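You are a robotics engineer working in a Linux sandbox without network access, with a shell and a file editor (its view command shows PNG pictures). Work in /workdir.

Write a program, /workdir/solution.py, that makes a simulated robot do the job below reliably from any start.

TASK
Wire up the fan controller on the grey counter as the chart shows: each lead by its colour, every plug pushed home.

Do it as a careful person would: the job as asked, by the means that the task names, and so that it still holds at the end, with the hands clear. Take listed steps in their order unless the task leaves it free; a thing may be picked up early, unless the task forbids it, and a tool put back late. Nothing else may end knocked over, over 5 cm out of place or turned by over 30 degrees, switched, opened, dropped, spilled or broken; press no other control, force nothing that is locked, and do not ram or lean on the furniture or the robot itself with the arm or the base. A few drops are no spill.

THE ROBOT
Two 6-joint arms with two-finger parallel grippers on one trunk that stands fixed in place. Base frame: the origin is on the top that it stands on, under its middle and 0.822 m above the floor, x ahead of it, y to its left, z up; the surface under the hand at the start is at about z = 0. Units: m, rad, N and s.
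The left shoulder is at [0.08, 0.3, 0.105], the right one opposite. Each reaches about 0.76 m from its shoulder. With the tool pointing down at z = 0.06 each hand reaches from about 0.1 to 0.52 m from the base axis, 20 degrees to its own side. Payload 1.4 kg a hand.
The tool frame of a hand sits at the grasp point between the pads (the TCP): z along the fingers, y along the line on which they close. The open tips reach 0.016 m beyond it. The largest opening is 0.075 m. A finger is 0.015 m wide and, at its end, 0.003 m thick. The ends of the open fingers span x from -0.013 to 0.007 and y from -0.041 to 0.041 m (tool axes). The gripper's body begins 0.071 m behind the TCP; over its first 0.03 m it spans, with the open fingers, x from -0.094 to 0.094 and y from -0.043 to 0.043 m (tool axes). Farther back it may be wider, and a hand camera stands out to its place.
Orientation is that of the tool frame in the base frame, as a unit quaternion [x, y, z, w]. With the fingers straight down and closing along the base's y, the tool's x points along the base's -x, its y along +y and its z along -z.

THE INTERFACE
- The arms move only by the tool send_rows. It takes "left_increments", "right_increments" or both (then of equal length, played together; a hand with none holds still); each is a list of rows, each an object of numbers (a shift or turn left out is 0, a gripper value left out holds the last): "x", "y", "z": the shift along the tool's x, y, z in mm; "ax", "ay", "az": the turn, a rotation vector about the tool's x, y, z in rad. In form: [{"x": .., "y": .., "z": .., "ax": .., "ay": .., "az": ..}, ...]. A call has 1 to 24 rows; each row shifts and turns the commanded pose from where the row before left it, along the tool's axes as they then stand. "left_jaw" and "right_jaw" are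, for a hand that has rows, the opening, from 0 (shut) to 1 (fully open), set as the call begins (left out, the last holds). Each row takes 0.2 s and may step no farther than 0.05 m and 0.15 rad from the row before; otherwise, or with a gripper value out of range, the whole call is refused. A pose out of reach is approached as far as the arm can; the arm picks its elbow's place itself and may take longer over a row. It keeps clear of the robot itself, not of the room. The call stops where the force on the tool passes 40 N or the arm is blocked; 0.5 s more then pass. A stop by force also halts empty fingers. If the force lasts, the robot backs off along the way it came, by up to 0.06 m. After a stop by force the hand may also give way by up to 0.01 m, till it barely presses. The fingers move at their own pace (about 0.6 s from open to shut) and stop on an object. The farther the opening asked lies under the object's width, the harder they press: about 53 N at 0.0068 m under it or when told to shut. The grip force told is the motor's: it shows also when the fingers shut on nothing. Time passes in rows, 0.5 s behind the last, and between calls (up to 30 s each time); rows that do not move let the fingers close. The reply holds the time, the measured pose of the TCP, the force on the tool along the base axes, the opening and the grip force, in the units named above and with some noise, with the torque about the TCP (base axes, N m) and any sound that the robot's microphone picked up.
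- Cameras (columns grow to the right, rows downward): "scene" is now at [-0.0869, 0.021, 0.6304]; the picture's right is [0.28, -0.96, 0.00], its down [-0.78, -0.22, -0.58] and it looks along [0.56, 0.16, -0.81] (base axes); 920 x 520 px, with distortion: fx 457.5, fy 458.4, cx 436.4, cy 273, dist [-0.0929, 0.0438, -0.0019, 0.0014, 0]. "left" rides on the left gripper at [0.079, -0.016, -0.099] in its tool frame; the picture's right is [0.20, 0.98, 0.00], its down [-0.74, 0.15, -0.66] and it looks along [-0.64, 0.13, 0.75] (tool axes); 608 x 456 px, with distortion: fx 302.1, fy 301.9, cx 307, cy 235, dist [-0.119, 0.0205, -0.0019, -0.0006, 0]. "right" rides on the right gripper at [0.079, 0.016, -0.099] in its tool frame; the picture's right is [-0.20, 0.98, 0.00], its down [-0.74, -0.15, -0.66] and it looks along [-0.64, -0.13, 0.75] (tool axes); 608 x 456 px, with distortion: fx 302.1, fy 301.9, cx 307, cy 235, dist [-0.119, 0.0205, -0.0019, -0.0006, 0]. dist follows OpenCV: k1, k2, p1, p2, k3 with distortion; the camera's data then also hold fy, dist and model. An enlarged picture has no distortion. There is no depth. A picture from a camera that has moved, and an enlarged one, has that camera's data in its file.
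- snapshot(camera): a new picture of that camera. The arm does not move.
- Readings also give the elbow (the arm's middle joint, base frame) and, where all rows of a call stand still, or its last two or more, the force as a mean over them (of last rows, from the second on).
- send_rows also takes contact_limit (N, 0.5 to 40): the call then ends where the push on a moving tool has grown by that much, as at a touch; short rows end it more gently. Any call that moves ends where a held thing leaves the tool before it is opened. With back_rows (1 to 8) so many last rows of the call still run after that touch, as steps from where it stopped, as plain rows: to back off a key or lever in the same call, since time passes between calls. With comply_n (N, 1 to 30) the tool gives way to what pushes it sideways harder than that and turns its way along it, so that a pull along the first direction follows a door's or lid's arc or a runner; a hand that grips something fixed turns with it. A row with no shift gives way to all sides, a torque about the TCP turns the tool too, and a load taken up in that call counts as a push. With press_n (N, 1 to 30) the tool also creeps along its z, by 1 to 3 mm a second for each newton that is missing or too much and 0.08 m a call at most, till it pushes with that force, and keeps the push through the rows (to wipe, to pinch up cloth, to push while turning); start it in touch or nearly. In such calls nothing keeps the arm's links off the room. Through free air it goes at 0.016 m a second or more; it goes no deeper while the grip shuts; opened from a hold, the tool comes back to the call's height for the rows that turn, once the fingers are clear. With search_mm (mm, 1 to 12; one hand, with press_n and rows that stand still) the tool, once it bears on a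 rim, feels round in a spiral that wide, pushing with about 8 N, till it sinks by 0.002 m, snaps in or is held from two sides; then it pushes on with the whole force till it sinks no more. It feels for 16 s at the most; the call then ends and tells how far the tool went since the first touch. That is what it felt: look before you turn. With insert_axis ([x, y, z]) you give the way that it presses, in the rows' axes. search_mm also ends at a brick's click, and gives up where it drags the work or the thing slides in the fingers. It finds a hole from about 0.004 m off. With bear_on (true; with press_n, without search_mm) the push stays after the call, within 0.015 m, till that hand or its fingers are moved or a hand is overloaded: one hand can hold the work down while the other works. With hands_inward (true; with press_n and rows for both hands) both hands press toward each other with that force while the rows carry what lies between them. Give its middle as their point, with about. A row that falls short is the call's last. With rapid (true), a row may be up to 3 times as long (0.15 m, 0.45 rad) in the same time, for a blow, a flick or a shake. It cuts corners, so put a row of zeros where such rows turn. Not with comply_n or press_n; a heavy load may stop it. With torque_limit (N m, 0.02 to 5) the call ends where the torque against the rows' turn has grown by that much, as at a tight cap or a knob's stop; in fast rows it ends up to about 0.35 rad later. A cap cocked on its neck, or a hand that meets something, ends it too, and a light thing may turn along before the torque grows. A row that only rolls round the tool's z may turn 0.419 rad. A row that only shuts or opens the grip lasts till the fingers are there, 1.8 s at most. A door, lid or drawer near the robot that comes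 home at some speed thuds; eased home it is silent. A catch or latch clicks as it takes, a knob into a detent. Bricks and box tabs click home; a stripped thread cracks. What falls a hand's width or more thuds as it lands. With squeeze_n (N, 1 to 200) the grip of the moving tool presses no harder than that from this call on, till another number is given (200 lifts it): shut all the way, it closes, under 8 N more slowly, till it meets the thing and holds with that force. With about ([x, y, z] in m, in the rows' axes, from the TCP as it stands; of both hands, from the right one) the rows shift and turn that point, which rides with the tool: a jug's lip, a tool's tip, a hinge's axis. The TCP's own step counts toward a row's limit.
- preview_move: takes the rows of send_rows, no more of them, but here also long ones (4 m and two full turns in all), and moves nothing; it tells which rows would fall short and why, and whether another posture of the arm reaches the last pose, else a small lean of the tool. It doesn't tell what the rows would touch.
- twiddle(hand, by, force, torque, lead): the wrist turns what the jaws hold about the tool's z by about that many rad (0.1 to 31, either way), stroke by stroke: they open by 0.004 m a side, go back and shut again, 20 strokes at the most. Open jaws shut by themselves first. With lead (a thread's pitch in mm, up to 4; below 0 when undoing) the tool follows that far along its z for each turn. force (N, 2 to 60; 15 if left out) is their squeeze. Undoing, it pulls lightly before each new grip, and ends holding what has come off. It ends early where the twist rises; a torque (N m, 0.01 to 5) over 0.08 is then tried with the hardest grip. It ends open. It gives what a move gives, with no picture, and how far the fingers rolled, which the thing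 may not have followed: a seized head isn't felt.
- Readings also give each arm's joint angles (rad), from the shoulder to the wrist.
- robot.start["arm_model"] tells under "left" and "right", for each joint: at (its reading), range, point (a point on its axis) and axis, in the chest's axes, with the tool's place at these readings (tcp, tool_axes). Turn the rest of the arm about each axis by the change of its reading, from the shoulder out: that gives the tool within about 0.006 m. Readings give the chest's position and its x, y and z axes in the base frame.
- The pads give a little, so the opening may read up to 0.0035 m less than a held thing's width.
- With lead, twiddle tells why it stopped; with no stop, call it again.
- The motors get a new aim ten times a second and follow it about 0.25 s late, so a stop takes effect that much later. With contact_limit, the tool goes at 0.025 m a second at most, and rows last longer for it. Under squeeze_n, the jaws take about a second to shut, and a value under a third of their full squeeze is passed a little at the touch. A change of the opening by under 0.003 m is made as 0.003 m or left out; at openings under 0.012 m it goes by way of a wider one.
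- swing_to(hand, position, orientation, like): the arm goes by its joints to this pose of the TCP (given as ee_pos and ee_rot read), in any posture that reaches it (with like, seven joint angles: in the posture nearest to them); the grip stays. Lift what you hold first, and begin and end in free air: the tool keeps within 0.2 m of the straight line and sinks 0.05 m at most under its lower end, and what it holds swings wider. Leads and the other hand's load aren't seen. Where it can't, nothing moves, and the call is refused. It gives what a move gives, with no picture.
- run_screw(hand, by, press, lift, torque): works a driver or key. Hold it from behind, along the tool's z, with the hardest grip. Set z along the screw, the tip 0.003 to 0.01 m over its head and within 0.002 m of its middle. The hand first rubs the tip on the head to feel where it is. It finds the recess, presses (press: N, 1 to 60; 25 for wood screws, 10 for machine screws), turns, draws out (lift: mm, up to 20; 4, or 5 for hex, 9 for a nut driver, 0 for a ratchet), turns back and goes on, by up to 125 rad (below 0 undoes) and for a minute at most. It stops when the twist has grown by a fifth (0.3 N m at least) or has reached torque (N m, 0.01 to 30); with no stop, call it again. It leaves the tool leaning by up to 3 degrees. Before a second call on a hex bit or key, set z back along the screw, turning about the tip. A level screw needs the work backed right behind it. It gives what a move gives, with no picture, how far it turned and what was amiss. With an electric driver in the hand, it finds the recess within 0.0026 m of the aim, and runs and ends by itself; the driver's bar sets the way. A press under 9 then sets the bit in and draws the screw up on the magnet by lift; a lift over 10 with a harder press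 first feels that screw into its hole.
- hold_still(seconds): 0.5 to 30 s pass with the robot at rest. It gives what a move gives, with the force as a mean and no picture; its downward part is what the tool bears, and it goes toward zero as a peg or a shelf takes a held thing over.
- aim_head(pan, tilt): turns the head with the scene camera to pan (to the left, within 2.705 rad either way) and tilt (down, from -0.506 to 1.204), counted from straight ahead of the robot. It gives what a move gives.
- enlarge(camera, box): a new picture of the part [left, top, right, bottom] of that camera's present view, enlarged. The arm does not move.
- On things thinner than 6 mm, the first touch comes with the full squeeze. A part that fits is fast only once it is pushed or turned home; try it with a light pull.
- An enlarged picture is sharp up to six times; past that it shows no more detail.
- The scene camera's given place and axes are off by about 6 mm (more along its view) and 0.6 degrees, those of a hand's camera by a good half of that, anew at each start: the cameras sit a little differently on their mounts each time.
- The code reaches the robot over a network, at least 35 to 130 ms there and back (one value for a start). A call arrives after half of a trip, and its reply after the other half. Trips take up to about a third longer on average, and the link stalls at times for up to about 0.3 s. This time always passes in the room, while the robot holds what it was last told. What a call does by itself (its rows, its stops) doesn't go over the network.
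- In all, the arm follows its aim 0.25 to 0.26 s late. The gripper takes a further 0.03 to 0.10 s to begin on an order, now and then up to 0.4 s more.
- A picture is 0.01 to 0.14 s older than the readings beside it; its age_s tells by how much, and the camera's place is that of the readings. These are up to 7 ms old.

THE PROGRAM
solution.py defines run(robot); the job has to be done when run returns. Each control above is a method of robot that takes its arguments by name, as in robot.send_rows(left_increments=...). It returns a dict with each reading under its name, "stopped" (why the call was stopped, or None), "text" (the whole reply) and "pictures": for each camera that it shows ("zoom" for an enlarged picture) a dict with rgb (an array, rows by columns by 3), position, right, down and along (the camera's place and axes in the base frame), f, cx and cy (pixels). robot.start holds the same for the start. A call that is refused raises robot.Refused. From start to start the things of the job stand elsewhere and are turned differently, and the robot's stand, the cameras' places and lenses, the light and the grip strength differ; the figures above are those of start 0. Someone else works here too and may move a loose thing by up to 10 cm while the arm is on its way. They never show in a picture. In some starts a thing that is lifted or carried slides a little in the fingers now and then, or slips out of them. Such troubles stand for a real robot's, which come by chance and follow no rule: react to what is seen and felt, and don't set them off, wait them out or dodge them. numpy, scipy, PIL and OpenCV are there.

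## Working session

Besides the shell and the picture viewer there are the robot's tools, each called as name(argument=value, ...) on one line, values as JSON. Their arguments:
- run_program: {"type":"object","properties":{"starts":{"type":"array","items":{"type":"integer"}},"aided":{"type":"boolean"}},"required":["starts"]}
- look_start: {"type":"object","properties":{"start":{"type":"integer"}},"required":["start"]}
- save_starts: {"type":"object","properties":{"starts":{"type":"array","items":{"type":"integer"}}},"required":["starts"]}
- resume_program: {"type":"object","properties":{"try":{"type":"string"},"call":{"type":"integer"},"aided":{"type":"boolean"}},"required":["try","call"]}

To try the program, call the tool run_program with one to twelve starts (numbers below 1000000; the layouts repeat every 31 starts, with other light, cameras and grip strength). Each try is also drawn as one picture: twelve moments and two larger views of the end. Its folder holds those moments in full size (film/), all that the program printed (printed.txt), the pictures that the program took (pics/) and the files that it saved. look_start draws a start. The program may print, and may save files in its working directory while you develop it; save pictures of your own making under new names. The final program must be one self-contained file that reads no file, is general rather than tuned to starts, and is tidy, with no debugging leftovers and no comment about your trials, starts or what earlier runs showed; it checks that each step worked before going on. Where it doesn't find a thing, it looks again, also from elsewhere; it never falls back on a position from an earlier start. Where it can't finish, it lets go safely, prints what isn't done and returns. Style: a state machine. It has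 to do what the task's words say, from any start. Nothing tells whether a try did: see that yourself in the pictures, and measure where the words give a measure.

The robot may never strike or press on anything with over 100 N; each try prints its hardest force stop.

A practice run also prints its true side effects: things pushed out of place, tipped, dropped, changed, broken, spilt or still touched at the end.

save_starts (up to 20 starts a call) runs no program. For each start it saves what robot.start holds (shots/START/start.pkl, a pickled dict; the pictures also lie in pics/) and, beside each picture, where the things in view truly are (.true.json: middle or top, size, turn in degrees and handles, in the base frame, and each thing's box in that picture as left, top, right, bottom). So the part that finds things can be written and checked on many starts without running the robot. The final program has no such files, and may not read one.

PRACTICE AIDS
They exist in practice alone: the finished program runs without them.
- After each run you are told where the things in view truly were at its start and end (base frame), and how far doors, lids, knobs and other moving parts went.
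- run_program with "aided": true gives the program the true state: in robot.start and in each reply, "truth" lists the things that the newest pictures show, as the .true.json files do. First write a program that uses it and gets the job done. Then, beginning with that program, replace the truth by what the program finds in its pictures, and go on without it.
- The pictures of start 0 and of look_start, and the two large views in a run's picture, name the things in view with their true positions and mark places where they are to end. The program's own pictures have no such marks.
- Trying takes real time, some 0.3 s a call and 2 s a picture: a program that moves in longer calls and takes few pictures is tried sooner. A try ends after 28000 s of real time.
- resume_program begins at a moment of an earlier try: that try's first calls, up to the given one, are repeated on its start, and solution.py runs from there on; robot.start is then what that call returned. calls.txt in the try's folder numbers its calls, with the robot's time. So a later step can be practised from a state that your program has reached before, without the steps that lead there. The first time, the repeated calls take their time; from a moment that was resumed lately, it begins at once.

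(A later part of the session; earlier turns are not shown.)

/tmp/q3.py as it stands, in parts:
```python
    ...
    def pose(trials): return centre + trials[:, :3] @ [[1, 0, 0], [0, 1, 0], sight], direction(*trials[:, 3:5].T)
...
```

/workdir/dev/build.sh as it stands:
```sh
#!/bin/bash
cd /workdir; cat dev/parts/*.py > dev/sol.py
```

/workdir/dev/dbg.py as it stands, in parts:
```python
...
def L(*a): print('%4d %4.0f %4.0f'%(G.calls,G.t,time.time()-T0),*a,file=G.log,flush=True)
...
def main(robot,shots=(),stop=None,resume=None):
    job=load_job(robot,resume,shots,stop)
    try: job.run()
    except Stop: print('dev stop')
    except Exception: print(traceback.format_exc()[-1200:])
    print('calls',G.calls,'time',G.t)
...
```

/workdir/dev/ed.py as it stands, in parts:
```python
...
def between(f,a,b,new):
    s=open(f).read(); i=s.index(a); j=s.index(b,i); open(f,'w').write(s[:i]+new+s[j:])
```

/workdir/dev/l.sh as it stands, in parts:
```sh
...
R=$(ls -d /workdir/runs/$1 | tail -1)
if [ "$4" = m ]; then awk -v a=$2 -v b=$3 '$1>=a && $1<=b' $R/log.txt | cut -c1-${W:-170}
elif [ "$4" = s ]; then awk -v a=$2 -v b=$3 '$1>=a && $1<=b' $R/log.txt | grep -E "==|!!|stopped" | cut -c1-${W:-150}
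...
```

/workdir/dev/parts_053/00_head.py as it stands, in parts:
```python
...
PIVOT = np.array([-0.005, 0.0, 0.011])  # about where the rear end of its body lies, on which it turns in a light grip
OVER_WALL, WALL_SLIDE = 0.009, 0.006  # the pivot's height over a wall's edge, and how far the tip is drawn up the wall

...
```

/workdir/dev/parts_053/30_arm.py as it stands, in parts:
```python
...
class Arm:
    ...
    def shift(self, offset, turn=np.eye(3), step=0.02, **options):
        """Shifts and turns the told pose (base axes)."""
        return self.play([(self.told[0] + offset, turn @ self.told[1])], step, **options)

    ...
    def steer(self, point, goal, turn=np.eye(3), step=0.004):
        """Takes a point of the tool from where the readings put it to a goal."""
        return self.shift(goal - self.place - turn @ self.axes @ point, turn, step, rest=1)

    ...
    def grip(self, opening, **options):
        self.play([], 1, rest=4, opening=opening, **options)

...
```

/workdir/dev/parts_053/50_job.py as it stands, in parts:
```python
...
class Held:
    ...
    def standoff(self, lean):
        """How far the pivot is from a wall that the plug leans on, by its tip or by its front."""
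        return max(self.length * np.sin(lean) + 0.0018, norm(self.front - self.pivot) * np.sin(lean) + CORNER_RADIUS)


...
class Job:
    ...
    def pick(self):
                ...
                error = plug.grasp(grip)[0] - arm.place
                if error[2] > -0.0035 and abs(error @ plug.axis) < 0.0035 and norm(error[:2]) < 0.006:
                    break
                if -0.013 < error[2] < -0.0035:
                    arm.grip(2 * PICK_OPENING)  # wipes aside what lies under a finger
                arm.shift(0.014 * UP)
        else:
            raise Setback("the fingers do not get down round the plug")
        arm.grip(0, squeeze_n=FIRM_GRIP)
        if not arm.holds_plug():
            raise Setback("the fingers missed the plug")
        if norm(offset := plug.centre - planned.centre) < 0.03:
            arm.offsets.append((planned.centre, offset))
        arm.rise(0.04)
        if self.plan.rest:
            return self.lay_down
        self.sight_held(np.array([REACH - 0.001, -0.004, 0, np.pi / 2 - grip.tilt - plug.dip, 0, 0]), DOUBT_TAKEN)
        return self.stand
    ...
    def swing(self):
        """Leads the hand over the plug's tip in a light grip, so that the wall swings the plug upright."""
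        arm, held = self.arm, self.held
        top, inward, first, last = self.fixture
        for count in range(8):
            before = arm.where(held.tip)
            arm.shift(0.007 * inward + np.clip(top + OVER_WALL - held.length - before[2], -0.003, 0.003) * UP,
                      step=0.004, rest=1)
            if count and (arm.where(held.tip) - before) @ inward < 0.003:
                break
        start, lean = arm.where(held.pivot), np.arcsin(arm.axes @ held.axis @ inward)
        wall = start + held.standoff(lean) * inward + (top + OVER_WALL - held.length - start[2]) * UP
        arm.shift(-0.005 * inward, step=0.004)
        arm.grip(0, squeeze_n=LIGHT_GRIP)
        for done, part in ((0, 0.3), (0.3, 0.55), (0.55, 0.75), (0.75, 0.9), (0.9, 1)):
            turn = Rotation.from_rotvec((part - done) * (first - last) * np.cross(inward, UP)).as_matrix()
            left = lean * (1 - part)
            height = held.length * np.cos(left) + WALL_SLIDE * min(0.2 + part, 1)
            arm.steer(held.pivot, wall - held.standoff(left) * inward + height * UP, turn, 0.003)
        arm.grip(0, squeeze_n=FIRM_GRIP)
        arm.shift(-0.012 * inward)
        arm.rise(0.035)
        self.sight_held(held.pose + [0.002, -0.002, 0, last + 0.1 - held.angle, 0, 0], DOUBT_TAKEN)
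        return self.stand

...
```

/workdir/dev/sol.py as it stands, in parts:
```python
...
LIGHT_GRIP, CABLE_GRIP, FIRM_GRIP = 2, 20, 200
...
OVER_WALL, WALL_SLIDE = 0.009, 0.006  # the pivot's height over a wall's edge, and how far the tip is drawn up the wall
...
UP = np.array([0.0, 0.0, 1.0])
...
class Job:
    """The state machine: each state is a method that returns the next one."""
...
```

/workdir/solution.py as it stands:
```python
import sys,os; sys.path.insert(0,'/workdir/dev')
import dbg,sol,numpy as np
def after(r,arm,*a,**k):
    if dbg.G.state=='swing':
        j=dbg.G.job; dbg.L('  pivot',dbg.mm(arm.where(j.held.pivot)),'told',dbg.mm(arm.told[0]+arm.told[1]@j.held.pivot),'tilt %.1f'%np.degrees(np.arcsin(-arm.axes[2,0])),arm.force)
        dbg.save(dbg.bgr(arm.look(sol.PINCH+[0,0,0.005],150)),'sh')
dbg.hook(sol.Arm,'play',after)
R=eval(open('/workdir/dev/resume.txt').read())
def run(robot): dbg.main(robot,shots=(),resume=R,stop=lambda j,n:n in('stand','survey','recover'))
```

```bash
cd /workdir && cat > /tmp/e4.py <<'E'
import sys; sys.path.insert(0,'dev'); from ed import *
between(J,"            turn = Rotation.from_rotvec((part - done)","        arm.grip(0, squeeze_n=FIRM_GRIP)\n        arm.shift(-0.012",'''            turn = Rotation.from_rotvec((part - done) * (first - last + LAST_LEAN) * np.cross(inward, UP)).as_matrix()
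            left = lean + part * (LAST_LEAN - lean)
            height = held.length * np.cos(left) + WALL_SLIDE * min(0.2 + part, 1)
            arm.steer(held.pivot, wall - held.standoff(left) * inward + height * UP, turn, 0.003)
''')
sub(H,"OVER_WALL, WALL_SLIDE =","LAST_LEAN = 0\nOVER_WALL, WALL_SLIDE =")
E
python /tmp/e4.py; sh dev/build.sh; cat > dev/swingtest.py <<'E'
import sys,time; sys.path.insert(0,'/workdir/dev')
import dbg,sol,numpy as np
VAR=[(2,.006,0),(5,.006,0),(2,.001,0),(2,.003,.26),(5,.003,.26)]
class S: n=0; t=time.time()
sw=sol.Job.swing
def swing(j):
    v=S.n%len(VAR); S.n+=1; sol.LIGHT_GRIP,sol.WALL_SLIDE,sol.LAST_LEAN=VAR[v]; h=j.held; last=j.fixture[3]
    try: r=sw(j)
    except sol.Setback as e: dbg.L('RESULT',v,j.colour,*np.degrees([h.angle,last]).round(),*(h.pose[:2]*1000).round(),'LOST'); raise
    finally: sol.WALL_SLIDE=.006
    dbg.L('RESULT',v,j.colour,*np.degrees([h.angle,last]).round(),*(h.pose[:2]*1000).round(),np.degrees(j.held.angle).round(),*(j.held.pose[:2]*1000).round(1))
    return j.recover
sol.Job.swing=swing
sol.Job.carry=lambda j:j.recover
sv=sol.Job.survey
W=list(sol.WIRING); W=[W[0],W[3],W[1],W[4]]
def survey(j):
    j.failures.clear(); k=sum(j.attempts.values())//3%4; sol.WIRING=[W[k]]
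    c=W[k][0]; tot=sum(j.attempts.values()); j.attempts=dict.fromkeys(j.attempts,0); j.attempts['orange']=tot
    r=sv(j); return j.survey if r==j.search else r
sol.Job.survey=survey
def run(robot):
    import io,contextlib
    with contextlib.redirect_stdout(io.StringIO()): dbg.main(robot,shots=(),stop=lambda j,n:n=='survey' and (S.n>=30 or sum(j.attempts.values())>48))
E
cp dev/swingtest.py solution.py
```

```text
(no output)
```

run_program(starts=[1,4,7,10,18,9,11,13])

```text
start 1: the program ran to its end; ended at 2947 s after 2103 calls; force stops 0; side effects: none; picture: runs/056_start1/film.png
truly, at the start (base frame, m): yellow lead middle [0.324, 0.489, 0.002]; yellow plug middle [0.358, 0.359, 0.006], turned -156.0 degrees; yellow plug middle [0.398, 0.377, 0.006], turned 24.0 degrees; green lead middle [0.182, -0.105, 0.002]; green plug middle [0.132, 0.019, 0.006], turned -167.0 degrees; green plug middle [0.175, 0.028, 0.006], turned 12.0 degrees; white lead middle [0.356, -0.216, 0.002]; white plug middle [0.406, -0.092, 0.006], turned 149.0 degrees; white plug middle [0.444, -0.115, 0.006], turned -31.0 degrees; blue lead middle [0.198, 0.488, 0.002]; blue plug middle [0.229, 0.36, 0.006], turned -176.0 degrees; red lead middle [0.262, 0.132, 0.002]; red plug middle [0.219, 0.01, 0.006], turned 164.0 degrees; red plug middle [0.262, -0.001, 0.006], turned 163.0 degrees; orange lead middle [0.276, -0.212, 0.002]; orange plug middle [0.293, -0.082, 0.006], turned 163.0 degrees
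truly, at the end (base frame, m): yellow lead middle [0.339, 0.343, 0.011]; yellow plug middle [0.294, 0.36, 0.008], turned 6.0 degrees; yellow plug middle [0.348, 0.262, 0.017], turned 128.0 degrees; green lead middle [0.266, 0.379, 0.01]; green plug middle [0.342, 0.331, 0.007], turned -53.0 degrees; green plug middle [0.253, 0.276, 0.009], turned 132.0 degrees; white lead middle [0.357, -0.216, 0.002]; white plug middle [0.412, -0.097, 0.006], turned 144.0 degrees; blue lead middle [0.377, 0.188, 0.04]; red lead middle [0.371, 0.097, 0.031]; red plug middle [0.254, 0.028, 0.018], turned -156.0 degrees; orange lead middle [0.273, -0.211, 0.002]; orange plug middle [0.293, -0.082, 0.006], turned 161.0 degrees; orange plug middle [0.333, -0.095, 0.006], turned -20.0 degrees

start 4: the program ran to its end; ended at 2709 s after 2132 calls; force stops 0; side effects: none; picture: runs/056_start4/film.png
truly, at the start (base frame, m): yellow lead middle [0.448, 0.578, 0.002]; yellow plug middle [0.375, 0.466, 0.006], turned 156.0 degrees; yellow plug middle [0.415, 0.448, 0.006], turned -24.0 degrees; green lead middle [0.13, -0.005, 0.002]; green plug middle [0.117, 0.128, 0.006], turned 176.0 degrees; green plug middle [0.161, 0.125, 0.006], turned -4.0 degrees; white lead middle [0.416, -0.151, 0.002]; white plug middle [0.402, -0.019, 0.006], turned 177.0 degrees; white plug middle [0.446, -0.021, 0.006], turned -3.0 degrees; blue lead middle [0.185, 0.512, 0.002]; blue plug middle [0.157, 0.383, 0.006], turned 177.0 degrees; blue plug middle [0.201, 0.382, 0.006], turned 177.0 degrees; red lead middle [0.269, 0.232, 0.002]; red plug middle [0.221, 0.114, 0.006], turned 159.0 degrees; red plug middle [0.262, 0.099, 0.006], turned 158.0 degrees; orange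 lead middle [0.336, -0.144, 0.002]
truly, at the end (base frame, m): yellow lead middle [0.247, 0.383, 0.011]; yellow plug middle [0.234, 0.418, 0.016], turned -149.0 degrees; yellow plug middle [0.234, 0.303, 0.007], turned 84.0 degrees; white lead middle [0.416, -0.151, 0.002]; white plug middle [0.401, -0.019, 0.006], turned 0.0 degrees; blue lead middle [0.21, 0.147, 0.011]; blue plug middle [0.256, 0.112, 0.006], turned -125.0 degrees; blue plug middle [0.282, 0.27, 0.006], turned 110.0 degrees; red lead middle [0.27, 0.224, 0.039]; red plug middle [0.287, 0.184, 0.006], turned -166.0 degrees; red plug middle [0.21, 0.217, 0.006], turned -40.0 degrees; orange lead middle [0.336, -0.144, 0.002]

start 7: the program ran to its end; ended at 2701 s after 2000 calls; force stops 1, the hardest at 47 N; side effects: none; picture: runs/056_start7/film.png
truly, at the start (base frame, m): yellow lead middle [0.427, 0.486, 0.002]; yellow plug middle [0.412, 0.354, 0.006], turned -177.0 degrees; yellow plug middle [0.456, 0.356, 0.006], turned 3.0 degrees; green lead middle [0.192, -0.169, 0.002]; green plug middle [0.232, -0.042, 0.006], turned 153.0 degrees; green plug middle [0.271, -0.062, 0.006], turned -27.0 degrees; white lead middle [0.421, -0.191, 0.002]; white plug middle [0.394, -0.06, 0.006], turned -178.0 degrees; white plug middle [0.438, -0.058, 0.006], turned 2.0 degrees; blue lead middle [0.203, 0.485, 0.002]; blue plug middle [0.247, 0.362, 0.006], turned -151.0 degrees; blue plug middle [0.286, 0.383, 0.006], turned -151.0 degrees; red lead middle [0.262, 0.164, 0.002]; red plug middle [0.229, 0.04, 0.006], turned 169.0 degrees; red plug middle [0.273, 0.032, 0.006], turned 167.0 degrees; orange lead middle [0.356, -0.254, 0.002]
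truly, at the end (base frame, m): yellow lead middle [0.286, 0.268, 0.018]; yellow plug middle [0.435, 0.257, 0.006], turned 23.0 degrees; yellow plug middle [0.182, 0.221, 0.015], turned -105.0 degrees; green plug middle [0.218, 0.228, 0.008], turned 144.0 degrees; white lead middle [0.42, -0.177, 0.002]; blue lead middle [0.258, 0.175, 0.008]; blue plug middle [0.328, -0.001, 0.006], turned -89.0 degrees; blue plug middle [0.221, 0.328, 0.01], turned -77.0 degrees; red lead middle [0.294, -0.005, 0.02]; red plug middle [0.243, 0.049, 0.006], turned 102.0 degrees; red plug middle [0.301, -0.065, 0.01], turned -85.0 degrees; orange lead middle [0.356, -0.254, 0.002]

start 10: the program ran to its end; ended at 2891 s after 2221 calls; force stops 0; side effects: none; picture: runs/056_start10/film.png
truly, at the start (base frame, m): yellow lead middle [0.403, 0.587, 0.002]; yellow plug middle [0.375, 0.457, 0.006], turned 178.0 degrees; yellow plug middle [0.419, 0.455, 0.006], turned -3.0 degrees; green lead middle [0.131, 0.005, 0.002]; green plug middle [0.105, 0.136, 0.006], turned -178.0 degrees; green plug middle [0.149, 0.137, 0.006], turned 2.0 degrees; white lead middle [0.391, -0.131, 0.003]; white plug middle [0.399, -0.003, 0.006], turned 168.0 degrees; white plug middle [0.442, -0.003, 0.006], turned 167.0 degrees; blue lead middle [0.21, 0.478, 0.002]; red lead middle [0.259, 0.198, 0.002]; red plug middle [0.211, 0.076, 0.006], turned 168.0 degrees; red plug middle [0.254, 0.067, 0.006], turned 133.0 degrees; orange lead middle [0.331, -0.121, 0.003]; orange plug middle [0.306, 0.009, 0.006], turned 1.0 degrees; orange plug middle [0.35, 0.007, 0.006], turned -1.0 degrees
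truly, at the end (base frame, m): yellow lead middle [0.308, 0.429, 0.013]; yellow plug middle [0.393, 0.475, 0.006], turned 48.0 degrees; yellow plug middle [0.247, 0.398, 0.01], turned 7.0 degrees; green lead middle [0.307, 0.351, 0.029]; green plug middle [0.395, 0.394, 0.011], turned 148.0 degrees; white lead middle [0.391, -0.131, 0.003]; white plug middle [0.399, -0.003, 0.006], turned 168.0 degrees; blue lead middle [0.338, 0.178, 0.039]; blue plug middle [0.312, 0.371, 0.019], turned 153.0 degrees; blue plug middle [0.273, 0.072, 0.008], turned 53.0 degrees; red lead middle [0.379, 0.074, 0.025]; red plug middle [0.335, 0.081, 0.006], turned 174.0 degrees; orange lead middle [0.331, -0.121, 0.003]; orange plug middle [0.306, 0.009, 0.006], turned 1.0 degrees

start 18: the program ran to its end; ended at 2775 s after 2120 calls; force stops 1, the hardest at 47 N; side effects: none; picture: runs/056_start18/film.png
truly, at the start (base frame, m): yellow lead middle [0.411, 0.47, 0.002]; yellow plug middle [0.364, 0.345, 0.006], turned 169.0 degrees; yellow plug middle [0.407, 0.336, 0.006], turned -11.0 degrees; green lead middle [0.143, -0.227, 0.002]; green plug middle [0.122, -0.095, 0.006], turned 180.0 degrees; green plug middle [0.166, -0.095, 0.006], turned -1.0 degrees; white lead middle [0.407, -0.205, 0.002]; white plug middle [0.36, -0.091, 0.006], turned -150.0 degrees; white plug middle [0.398, -0.069, 0.006], turned 30.0 degrees; blue lead middle [0.254, 0.467, 0.002]; blue plug middle [0.218, 0.341, 0.006], turned 17.0 degrees; blue plug middle [0.261, 0.336, 0.006], turned 173.0 degrees; red lead middle [0.195, 0.25, 0.002]; red plug middle [0.176, 0.149, 0.006], turned 146.0 degrees; red plug middle [0.213, 0.126, 0.006], turned -32.0 degrees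; orange lead middle [0.245, -0.117, 0.002]
truly, at the end (base frame, m): yellow lead middle [0.328, 0.312, 0.007]; yellow plug middle [0.249, 0.292, 0.008], turned -2.0 degrees; yellow plug middle [0.43, 0.227, 0.006], turned -172.0 degrees; green lead middle [0.23, 0.291, 0.017]; green plug middle [0.182, 0.248, 0.01], turned 7.0 degrees; green plug middle [0.228, 0.26, 0.014], turned 140.0 degrees; white lead middle [0.407, -0.205, 0.002]; white plug middle [0.36, -0.091, 0.006], turned -150.0 degrees; white plug middle [0.398, -0.069, 0.006], turned 30.0 degrees; blue lead middle [0.245, 0.374, 0.004]; blue plug middle [0.191, 0.287, 0.006], turned -149.0 degrees; blue plug middle [0.168, 0.275, 0.009], turned -98.0 degrees; red lead middle [0.259, -0.015, 0.022]; red plug middle [0.123, -0.051, 0.006], turned -124.0 degrees; orange lead middle [0.253, -0.111, 0.003]; orange plug middle [0.177, -0.002, 0.006], turned -146.0 degrees

start 9: the program ran to its end; ended at 2606 s after 1825 calls; force stops 0; side effects: none; picture: runs/056_start9/film.png
truly, at the start (base frame, m): yellow lead middle [0.421, 0.453, 0.002]; yellow plug middle [0.35, 0.34, 0.006], turned 157.0 degrees; yellow plug middle [0.391, 0.323, 0.006], turned -23.0 degrees; green lead middle [0.138, -0.134, 0.002]; green plug middle [0.098, -0.007, 0.006], turned -172.0 degrees; green plug middle [0.141, -0.001, 0.006], turned 8.0 degrees; white lead middle [0.416, -0.173, 0.002]; white plug middle [0.4, -0.041, 0.006], turned 177.0 degrees; white plug middle [0.444, -0.043, 0.006], turned -3.0 degrees; blue lead middle [0.258, 0.437, 0.002]; blue plug middle [0.185, 0.327, 0.006], turned 156.0 degrees; blue plug middle [0.226, 0.31, 0.006], turned 156.0 degrees; red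 lead middle [0.269, 0.138, 0.002]; red plug middle [0.218, 0.025, 0.006], turned 152.0 degrees; red plug middle [0.257, 0.005, 0.006], turned 151.0 degrees; orange lead middle [0.313, -0.222, 0.002]
truly, at the end (base frame, m): yellow lead middle [0.364, 0.292, 0.01]; yellow plug middle [0.257, 0.251, 0.007], turned 176.0 degrees; yellow plug middle [0.267, 0.312, 0.006], turned -51.0 degrees; green lead middle [0.456, 0.231, 0.017]; green plug middle [0.45, 0.186, 0.006], turned 135.0 degrees; green plug middle [0.431, 0.203, 0.02], turned -24.0 degrees; white lead middle [0.414, -0.174, 0.002]; white plug middle [0.397, -0.043, 0.006], turned 177.0 degrees; white plug middle [0.444, -0.043, 0.006], turned -3.0 degrees; blue lead middle [0.367, 0.053, 0.033]; blue plug middle [0.246, -0.058, 0.009], turned -13.0 degrees; red lead middle [0.355, 0.047, 0.027]; red plug middle [0.25, -0.031, 0.008], turned 60.0 degrees; red plug middle [0.462, 0.006, 0.006], turned -41.0 degrees; orange lead middle [0.313, -0.222, 0.002]; orange plug middle [0.296, -0.092, 0.006], turned 178.0 degrees

start 11: the program ran to its end; ended at 2762 s after 2052 calls; force stops 0; side effects: none; picture: runs/056_start11/film.png
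truly, at the start (base frame, m): yellow lead middle [0.388, 0.48, 0.002]; yellow plug middle [0.359, 0.35, 0.006], turned 177.0 degrees; yellow plug middle [0.403, 0.347, 0.006], turned -3.0 degrees; green lead middle [0.265, -0.211, 0.003]; green plug middle [0.218, -0.085, 0.006], turned 7.0 degrees; green plug middle [0.262, -0.08, 0.006], turned -53.0 degrees; white lead middle [0.423, -0.24, 0.002]; white plug middle [0.395, -0.109, 0.006], turned -178.0 degrees; white plug middle [0.439, -0.108, 0.006], turned 2.0 degrees; blue lead middle [0.19, 0.327, 0.002]; blue plug middle [0.117, 0.218, 0.006], turned 155.0 degrees; blue plug middle [0.157, 0.2, 0.006], turned 155.0 degrees; red lead middle [0.246, 0.198, 0.002]; red plug middle [0.177, 0.086, 0.006], turned 158.0 degrees; red plug middle [0.218, 0.07, 0.006], turned 123.0 degrees; orange lead middle [0.3, -0.207, 0.003]
truly, at the end (base frame, m): yellow lead middle [0.273, 0.366, 0.016]; yellow plug middle [0.263, 0.297, 0.007], turned -98.0 degrees; yellow plug middle [0.288, 0.253, 0.006], turned -59.0 degrees; green lead middle [0.3, -0.01, 0.036]; green plug middle [0.225, -0.021, 0.006], turned 95.0 degrees; white lead middle [0.423, -0.24, 0.002]; white plug middle [0.398, -0.11, 0.006], turned 180.0 degrees; white plug middle [0.441, -0.107, 0.006], turned -180.0 degrees; blue lead middle [0.318, 0.053, 0.042]; blue plug middle [0.237, 0.084, 0.008], turned -86.0 degrees; red lead middle [0.345, 0.054, 0.032]; red plug middle [0.252, 0.173, 0.006], turned 99.0 degrees; orange lead middle [0.262, -0.178, 0.002]; orange plug middle [0.266, -0.031, 0.006], turned 168.0 degrees; orange plug middle [0.38, -0.104, 0.006], turned -42.0 degrees

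start 13: the program ran to its end; ended at 2845 s after 2023 calls; force stops 0; side effects: none; picture: runs/056_start13/film.png
truly, at the start (base frame, m): yellow lead middle [0.442, 0.469, 0.002]; yellow plug middle [0.367, 0.359, 0.006], turned 155.0 degrees; yellow plug middle [0.406, 0.34, 0.006], turned -25.0 degrees; green lead middle [0.219, -0.231, 0.002]; green plug middle [0.191, -0.101, 0.006], turned -177.0 degrees; green plug middle [0.235, -0.099, 0.006], turned 2.0 degrees; white lead middle [0.385, -0.219, 0.002]; white plug middle [0.4, -0.088, 0.006], turned 172.0 degrees; white plug middle [0.439, -0.098, 0.006], turned -17.0 degrees; blue lead middle [0.318, 0.464, 0.002]; blue plug middle [0.233, 0.364, 0.006], turned 149.0 degrees; blue plug middle [0.271, 0.341, 0.006], turned 149.0 degrees; red lead middle [0.238, 0.152, 0.002]; red plug middle [0.176, 0.04, 0.006], turned 155.0 degrees; red plug middle [0.215, 0.021, 0.006], turned 153.0 degrees; orange lead middle [0.305, -0.226, 0.002]
truly, at the end (base frame, m): yellow lead middle [0.231, 0.262, 0.006]; yellow plug middle [0.265, 0.276, 0.009], turned -12.0 degrees; yellow plug middle [0.331, 0.341, 0.008], turned 78.0 degrees; green lead middle [0.397, 0.293, 0.019]; green plug middle [0.313, 0.289, 0.008], turned 20.0 degrees; green plug middle [0.335, 0.28, 0.006], turned -160.0 degrees; white lead middle [0.385, -0.219, 0.002]; white plug middle [0.4, -0.088, 0.006], turned 172.0 degrees; white plug middle [0.439, -0.098, 0.006], turned -17.0 degrees; blue lead middle [0.196, 0.116, 0.009]; blue plug middle [0.28, 0.191, 0.007], turned 37.0 degrees; blue plug middle [0.159, 0.05, 0.011], turned 90.0 degrees; red lead middle [0.298, -0.116, 0.009]; red plug middle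 [0.29, -0.014, 0.006], turned 131.0 degrees; red plug middle [0.269, -0.016, 0.007], turned -18.0 degrees; orange lead middle [0.305, -0.226, 0.002]
```

```bash
cd /workdir; grep RESULT runs/056_start*/log.txt | sed 's/runs\/056_//; s/\/log.txt//' | head -150
```

```text
start1:  58   70   56 RESULT 0 red 88.0 17.0 22.0 -1.0 33.0 24.2 -7.0
start1: 114  144  116 RESULT 1 red 69.0 17.0 17.0 -5.0 35.0 20.0 -5.1
start1: 170  218  182 RESULT 2 red 57.0 17.0 19.0 -5.0 37.0 20.8 -6.6
start1: 226  296  244 RESULT 3 green 70.0 17.0 21.0 -5.0 LOST
start1: 284  376  307 RESULT 4 green 62.0 17.0 23.0 -6.0 16.0 26.6 -5.5
start1: 336  458  365 RESULT 0 green 95.0 17.0 21.0 -0.0 LOST
start1: 382  515  403 RESULT 1 blue 56.0 17.0 24.0 -6.0 19.0 27.3 -5.3
start1: 439  593  469 RESULT 2 blue 61.0 17.0 22.0 -8.0 23.0 26.1 -8.6
start1: 495  669  539 RESULT 3 blue 62.0 17.0 21.0 -10.0 14.0 27.2 -10.1
start1: 550  741  602 RESULT 4 yellow 57.0 17.0 22.0 -6.0 17.0 25.4 -6.6
start1: 606  814  662 RESULT 0 yellow 48.0 17.0 24.0 -5.0 21.0 25.3 -4.8
start1: 696  932  755 RESULT 1 red 69.0 17.0 22.0 -3.0 31.0 24.0 -7.7
start1: 750 1009  816 RESULT 2 red 59.0 17.0 20.0 -3.0 32.0 22.9 -7.5
start1: 806 1084  874 RESULT 3 red 55.0 17.0 20.0 -6.0 29.0 22.2 -6.9
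start1: 855 1155  930 RESULT 4 green 97.0 17.0 22.0 0.0 LOST
start1: 916 1240  991 RESULT 0 green 108.0 17.0 22.0 0.0 LOST
start1: 971 1322 1054 RESULT 1 blue 69.0 17.0 19.0 -10.0 LOST
start1:1019 1388 1116 RESULT 2 blue 56.0 17.0 25.0 -11.0 25.0 28.8 -10.2
start1:1077 1466 1185 RESULT 3 blue 64.0 17.0 23.0 -8.0 14.0 28.1 -7.9
start1:1166 1578 1271 RESULT 4 yellow 63.0 17.0 21.0 -7.0 18.0 26.9 -9.9
start1:1221 1668 1354 RESULT 0 yellow 39.0 17.0 24.0 -7.0 17.0 27.3 -7.7
start1:1279 1752 1417 RESULT 1 red 87.0 17.0 20.0 0.0 LOST
start1:1423 1985 1573 RESULT 2 green 87.0 17.0 18.0 -2.0 LOST
start1:1505 2103 1655 RESULT 3 blue 86.0 17.0 21.0 -1.0 LOST
start1:1645 2300 1803 RESULT 4 yellow 98.0 17.0 22.0 -2.0 20.0 24.3 -6.4
start1:1768 2474 1929 RESULT 0 red 71.0 17.0 17.0 2.0 42.0 16.4 -4.7
start1:1878 2616 2054 RESULT 1 green 38.0 17.0 25.0 -2.0 18.0 27.1 -2.9
start1:1936 2694 2126 RESULT 2 green 49.0 17.0 24.0 -5.0 26.0 26.6 -5.4
start1:2043 2846 2255 RESULT 3 blue 101.0 17.0 21.0 0.0 LOST
start10: 165  203  128 RESULT 0 green 65.0 17.0 21.0 -3.0 24.0 23.6 -5.5
start10: 222  274  187 RESULT 1 green 59.0 17.0 20.0 -6.0 20.0 22.6 -5.4
start10: 277  348  248 RESULT 2 green 51.0 17.0 22.0 -7.0 19.0 23.9 -5.8
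start10: 332  417  309 RESULT 3 blue 56.0 17.0 21.0 -6.0 12.0 24.0 -6.1
start10: 423  531  402 RESULT 4 blue 62.0 17.0 23.0 -4.0 15.0 26.4 -5.3
start10: 480  600  455 RESULT 0 yellow 77.0 17.0 20.0 -1.0 18.0 22.6 -4.5
start10: 537  671  518 RESULT 1 yellow 61.0 17.0 22.0 -2.0 20.0 23.4 -4.2
start10: 592  741  583 RESULT 2 yellow 57.0 17.0 22.0 -7.0 25.0 24.9 -7.2
start10: 657  823  656 RESULT 3 red 56.0 17.0 20.0 -5.0 26.0 21.6 -6.1
start10: 717  906  725 RESULT 4 red 79.0 17.0 22.0 -5.0 25.0 25.4 -6.8
start10: 776  982  790 RESULT 0 red 48.0 17.0 23.0 -4.0 32.0 23.7 -5.9
start10: 837 1060  868 RESULT 1 green 67.0 17.0 19.0 -9.0 31.0 24.2 -9.0
start10: 907 1151  956 RESULT 2 green 92.0 17.0 26.0 0.0 21.0 25.2 -1.5
start10: 965 1222 1041 RESULT 3 blue 76.0 17.0 21.0 -7.0 16.0 27.3 -5.9
start10:1054 1345 1159 RESULT 4 blue 52.0 17.0 23.0 -4.0 26.0 23.9 -3.0
start10:1179 1507 1327 RESULT 0 yellow 71.0 17.0 21.0 -5.0 LOST
start10:1226 1571 1379 RESULT 1 red 66.0 17.0 21.0 -3.0 LOST
start10:1274 1636 1429 RESULT 2 red 88.0 17.0 22.0 0.0 29.0 23.1 -7.3
start10:1397 1807 1571 RESULT 3 green 93.0 17.0 22.0 -1.0 23.0 23.5 -7.0
start10:1454 1888 1652 RESULT 4 green 91.0 17.0 22.0 -3.0 23.0 26.3 -5.9
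start10:1548 2031 1768 RESULT 0 blue 82.0 17.0 22.0 3.0 34.0 21.9 -6.5
start10:1610 2110 1833 RESULT 1 blue 62.0 17.0 21.0 -3.0 32.0 21.6 -4.0
start10:1706 2232 1938 RESULT 2 yellow 58.0 17.0 21.0 -7.0 34.0 22.2 -5.6
start10:1823 2383 2093 RESULT 3 red 65.0 17.0 21.0 -4.0 LOST
start10:1871 2448 2145 RESULT 4 red 85.0 17.0 23.0 1.0 24.0 22.1 -4.7
start10:1932 2528 2213 RESULT 0 red 54.0 17.0 24.0 -8.0 21.0 27.8 -6.4
start10:1993 2606 2282 RESULT 1 green 85.0 17.0 22.0 1.0 23.0 21.4 -2.9
start10:2085 2716 2377 RESULT 2 green 52.0 17.0 24.0 -5.0 32.0 24.7 -4.0
start10:2144 2793 2433 RESULT 3 blue 70.0 17.0 21.0 -1.0 30.0 20.4 -3.3
start10:2206 2873 2490 RESULT 4 blue 45.0 17.0 21.0 -2.0 25.0 22.1 -7.2
start11:  60   73   53 RESULT 0 red 70.0 17.0 19.0 -4.0 LOST
start11: 108  138  102 RESULT 1 red 60.0 17.0 20.0 -6.0 27.0 22.1 -6.9
start11: 166  215  165 RESULT 2 red 47.0 23.0 22.0 -5.0 24.0 23.3 -5.5
start11: 219  285  228 RESULT 3 green 54.0 33.0 22.0 -2.0 38.0 22.6 -3.7
start11: 275  361  302 RESULT 4 green 57.0 17.0 21.0 -6.0 24.0 23.3 -7.5
start11: 334  435  367 RESULT 0 green 59.0 17.0 21.0 -9.0 22.0 25.7 -9.4
start11: 393  514  425 RESULT 1 blue 59.0 17.0 22.0 -5.0 19.0 23.8 -4.5
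start11: 481  633  531 RESULT 2 blue 92.0 17.0 19.0 -4.0 30.0 22.3 -5.8
start11: 538  706  598 RESULT 3 yellow 57.0 17.0 21.0 -5.0 15.0 24.5 -7.6
start11: 595  780  659 RESULT 4 yellow 75.0 17.0 19.0 -3.0 30.0 21.4 -8.3
start11: 656  862  725 RESULT 0 yellow 58.0 17.0 22.0 -4.0 30.0 23.6 -7.8
start11: 713  940  794 RESULT 1 red 67.0 17.0 23.0 -1.0 27.0 23.1 -2.6
start11: 883 1182  978 RESULT 2 green 72.0 33.0 20.0 -9.0 LOST
start11: 966 1294 1075 RESULT 3 blue 70.0 17.0 23.0 -5.0 19.0 26.0 -6.2
start11:1025 1370 1151 RESULT 4 blue 43.0 17.0 21.0 -2.0 21.0 21.3 -4.0
start11:1083 1445 1212 RESULT 0 blue 43.0 17.0 21.0 -1.0 23.0 21.2 -2.6
start11:1175 1568 1310 RESULT 1 yellow 87.0 17.0 20.0 1.0 28.0 20.8 -4.7
start11:1232 1643 1370 RESULT 2 yellow 71.0 17.0 21.0 -3.0 20.0 25.1 -8.5
start11:1292 1721 1434 RESULT 3 red 69.0 17.0 21.0 1.0 25.0 19.6 0.1
start11:1353 1806 1507 RESULT 4 red 42.0 17.0 21.0 -3.0 25.0 21.4 -3.3
start11:1416 1890 1576 RESULT 0 red 45.0 17.0 24.0 -3.0 23.0 25.9 -3.5
start11:1478 1974 1643 RESULT 1 green 70.0 33.0 19.0 -4.0 26.0 21.6 -5.1
start11:1539 2061 1719 RESULT 2 green 69.0 17.0 23.0 -5.0 LOST
start11:1620 2175 1813 RESULT 3 blue 75.0 17.0 24.0 -8.0 26.0 29.4 -8.2
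start11:1681 2260 1885 RESULT 4 blue 62.0 17.0 24.0 -11.0 24.0 28.5 -8.6
start11:1741 2340 1947 RESULT 0 blue 54.0 17.0 22.0 -8.0 19.0 25.5 -6.4
start11:1806 2426 2014 RESULT 1 yellow 69.0 17.0 20.0 -1.0 21.0 22.6 -6.3
start11:1929 2596 2166 RESULT 2 red 58.0 17.0 21.0 -10.0 LOST
start11:1979 2664 2222 RESULT 3 red 59.0 17.0 21.0 -3.0 20.0 24.0 -5.1
start11:2040 2746 2301 RESULT 4 red 46.0 17.0 25.0 -2.0 26.0 25.4 -2.5
start13:  61   75   60 RESULT 0 red 67.0 17.0 20.0 -4.0 30.0 22.0 -6.9
start13: 121  157  123 RESULT 1 red 49.0 17.0 22.0 -9.0 26.0 24.1 -8.7
start13: 182  242  189 RESULT 2 red 71.0 17.0 22.0 -2.0 18.0 25.9 -6.0
start13: 270  373  282 RESULT 3 green 84.0 17.0 22.0 -1.0 22.0 25.1 -6.7
start13: 332  455  349 RESULT 4 green 47.0 17.0 24.0 -7.0 26.0 25.8 -6.1
start13: 390  531  408 RESULT 0 blue 61.0 17.0 23.0 -3.0 20.0 25.6 -4.0
start13: 447  609  472 RESULT 1 blue 63.0 17.0 21.0 -6.0 19.0 25.2 -6.6
start13: 502  683  538 RESULT 2 blue 53.0 17.0 25.0 -9.0 24.0 28.4 -8.1
start13: 554  752  600 RESULT 3 yellow 71.0 17.0 22.0 -3.0 23.0 24.7 -4.4
start13: 611  830  668 RESULT 4 yellow 60.0 17.0 22.0 -4.0 8.0 25.7 -5.4
start13: 825 1132  900 RESULT 0 blue 54.0 17.0 19.0 -9.0 21.0 22.9 -8.8
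start13: 882 1207  970 RESULT 1 blue 39.0 17.0 25.0 -5.0 26.0 26.1 -5.7
start13: 939 1284 1040 RESULT 2 blue 48.0 17.0 22.0 -9.0 25.0 24.2 -8.6
start13:1029 1415 1172 RESULT 3 yellow 56.0 17.0 21.0 -12.0 LOST
start13:1074 1482 1226 RESULT 4 yellow 66.0 17.0 23.0 -9.0 LOST
start13:1240 1724 1392 RESULT 0 blue 38.0 17.0 26.0 -2.0 23.0 26.2 -2.6
start13:1397 1955 1576 RESULT 1 yellow 59.0 17.0 20.0 -4.0 36.0 21.6 -6.4
start13:1456 2032 1640 RESULT 2 yellow 48.0 17.0 25.0 -5.0 23.0 25.4 -3.3
start13:1587 2264 1791 RESULT 3 green 58.0 30.0 18.0 -7.0 39.0 20.0 -7.3
start13:1647 2346 1852 RESULT 4 green 63.0 17.0 22.0 -4.0 22.0 24.6 -5.9
start13:1706 2422 1919 RESULT 0 green 51.0 17.0 22.0 -5.0 29.0 23.1 -5.3
start13:1801 2551 2018 RESULT 1 blue 75.0 17.0 20.0 1.0 77.0 20.6 2.8
start13:1864 2633 2083 RESULT 2 blue 48.0 23.0 19.0 -3.0 35.0 19.6 -4.1
start13:1952 2745 2183 RESULT 3 yellow 51.0 17.0 21.0 -7.0 18.0 25.1 -8.7
start13:2007 2825 2254 RESULT 4 yellow 55.0 17.0 25.0 -9.0 14.0 29.5 -7.3
start18:  69   90   68 RESULT 0 red 81.0 17.0 20.0 -3.0 LOST
start18: 119  157  118 RESULT 1 red 84.0 17.0 19.0 -3.0 32.0 22.2 -7.0
start18: 184  244  191 RESULT 2 green 95.0 17.0 22.0 -1.0 30.0 22.6 -3.7
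start18: 249  328  260 RESULT 3 green 64.0 17.0 21.0 -5.0 31.0 22.8 -7.8
start18: 314  408  325 RESULT 4 green 54.0 17.0 18.0 -5.0 28.0 20.3 -7.6
start18: 372  482  398 RESULT 0 blue 59.0 17.0 20.0 -6.0 18.0 24.3 -8.2
start18: 446  591  512 RESULT 1 blue 65.0 17.0 18.0 -9.0 LOST
start18: 527  695  638 RESULT 2 yellow 76.0 17.0 17.0 -2.0 36.0 19.8 -5.6
start18: 590  772  726 RESULT 3 yellow 64.0 17.0 21.0 -4.0 25.0 23.5 -6.5
start18: 649  855  813 RESULT 4 red 55.0 17.0 22.0 -7.0 30.0 23.7 -7.0
start18: 707  934  903 RESULT 0 red 55.0 17.0 20.0 -2.0 28.0 21.9 -6.2
start18: 834 1098 1035 RESULT 1 green 69.0 27.0 20.0 -8.0 39.0 23.9 -5.5
start18: 894 1177 1126 RESULT 2 blue 60.0 17.0 18.0 -7.0 35.0 20.4 -7.3
start18: 954 1252 1200 RESULT 3 blue 60.0 17.0 20.0 -6.0 32.0 21.3 -7.1
start18:1044 1363 1310 RESULT 4 yellow 70.0 17.0 19.0 -6.0 26.0 23.1 -7.3
start18:1099 1433 1385 RESULT 0 yellow 80.0 17.0 20.0 -8.0 31.0 25.7 -7.1
start18:1163 1514 1467 RESULT 1 yellow 63.0 17.0 20.0 -6.0 21.0 24.3 -7.4
start18:1238 1614 1567 RESULT 2 red 63.0 17.0 20.0 -6.0 21.0 24.7 -8.6
start18:1293 1685 1648 RESULT 3 red 49.0 17.0 22.0 1.0 27.0 22.0 -2.5
start18:1451 1903 1852 RESULT 4 green 81.0 17.0 21.0 -3.0 27.0 23.3 -5.4
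start18:1509 1978 1915 RESULT 0 blue 59.0 17.0 19.0 -7.0 24.0 23.1 -9.4
start18:1621 2125 2043 RESULT 1 yellow 65.0 17.0 19.0 -9.0 25.0 24.9 -10.6
start18:1677 2197 2098 RESULT 2 yellow 60.0 17.0 20.0 -8.0 22.0 25.3 -10.0
start18:1738 2280 2160 RESULT 3 yellow 63.0 17.0 18.0 -8.0 23.0 23.5 -10.4
start18:1809 2366 2229 RESULT 4 red 75.0 17.0 21.0 -2.0 37.0 21.8 -5.0
start18:1865 2439 2290 RESULT 0 red 58.0 17.0 21.0 -1.0 LOST
start18:1918 2510 2341 RESULT 1 red 80.0 17.0 23.0 -4.0 31.0 26.0 -4.6
start18:1980 2599 2409 RESULT 2 green 61.0 17.0 21.0 -7.0 24.0 24.9 -8.4
start18:2039 2676 2471 RESULT 3 green 37.0 17.0 20.0 -4.0 27.0 21.4 -5.3
start18:2107 2756 2532 RESULT 4 green 54.0 17.0 21.0 -5.0 25.0 22.9 -6.3
start4:  62   72   61 RESULT 0 red 64.0 17.0 19.0 -2.0 32.0 22.1 -7.2
start4: 125  156  125 RESULT 1 red 89.0 17.0 21.0 -3.0 24.0 22.6 -4.1
start4: 223  285  226 RESULT 2 green 69.0 17.0 20.0 -3.0 33.0 22.8 -5.4
start4: 283  356  289 RESULT 3 green 60.0 17.0 19.0 -7.0 29.0 21.5 -7.5
start4: 341  425  356 RESULT 4 green 57.0 17.0 22.0 -6.0 26.0 24.0 -6.3
start4: 400  495  416 RESULT 0 blue 61.0 17.0 20.0 -6.0 3.0 25.2 -8.3
```

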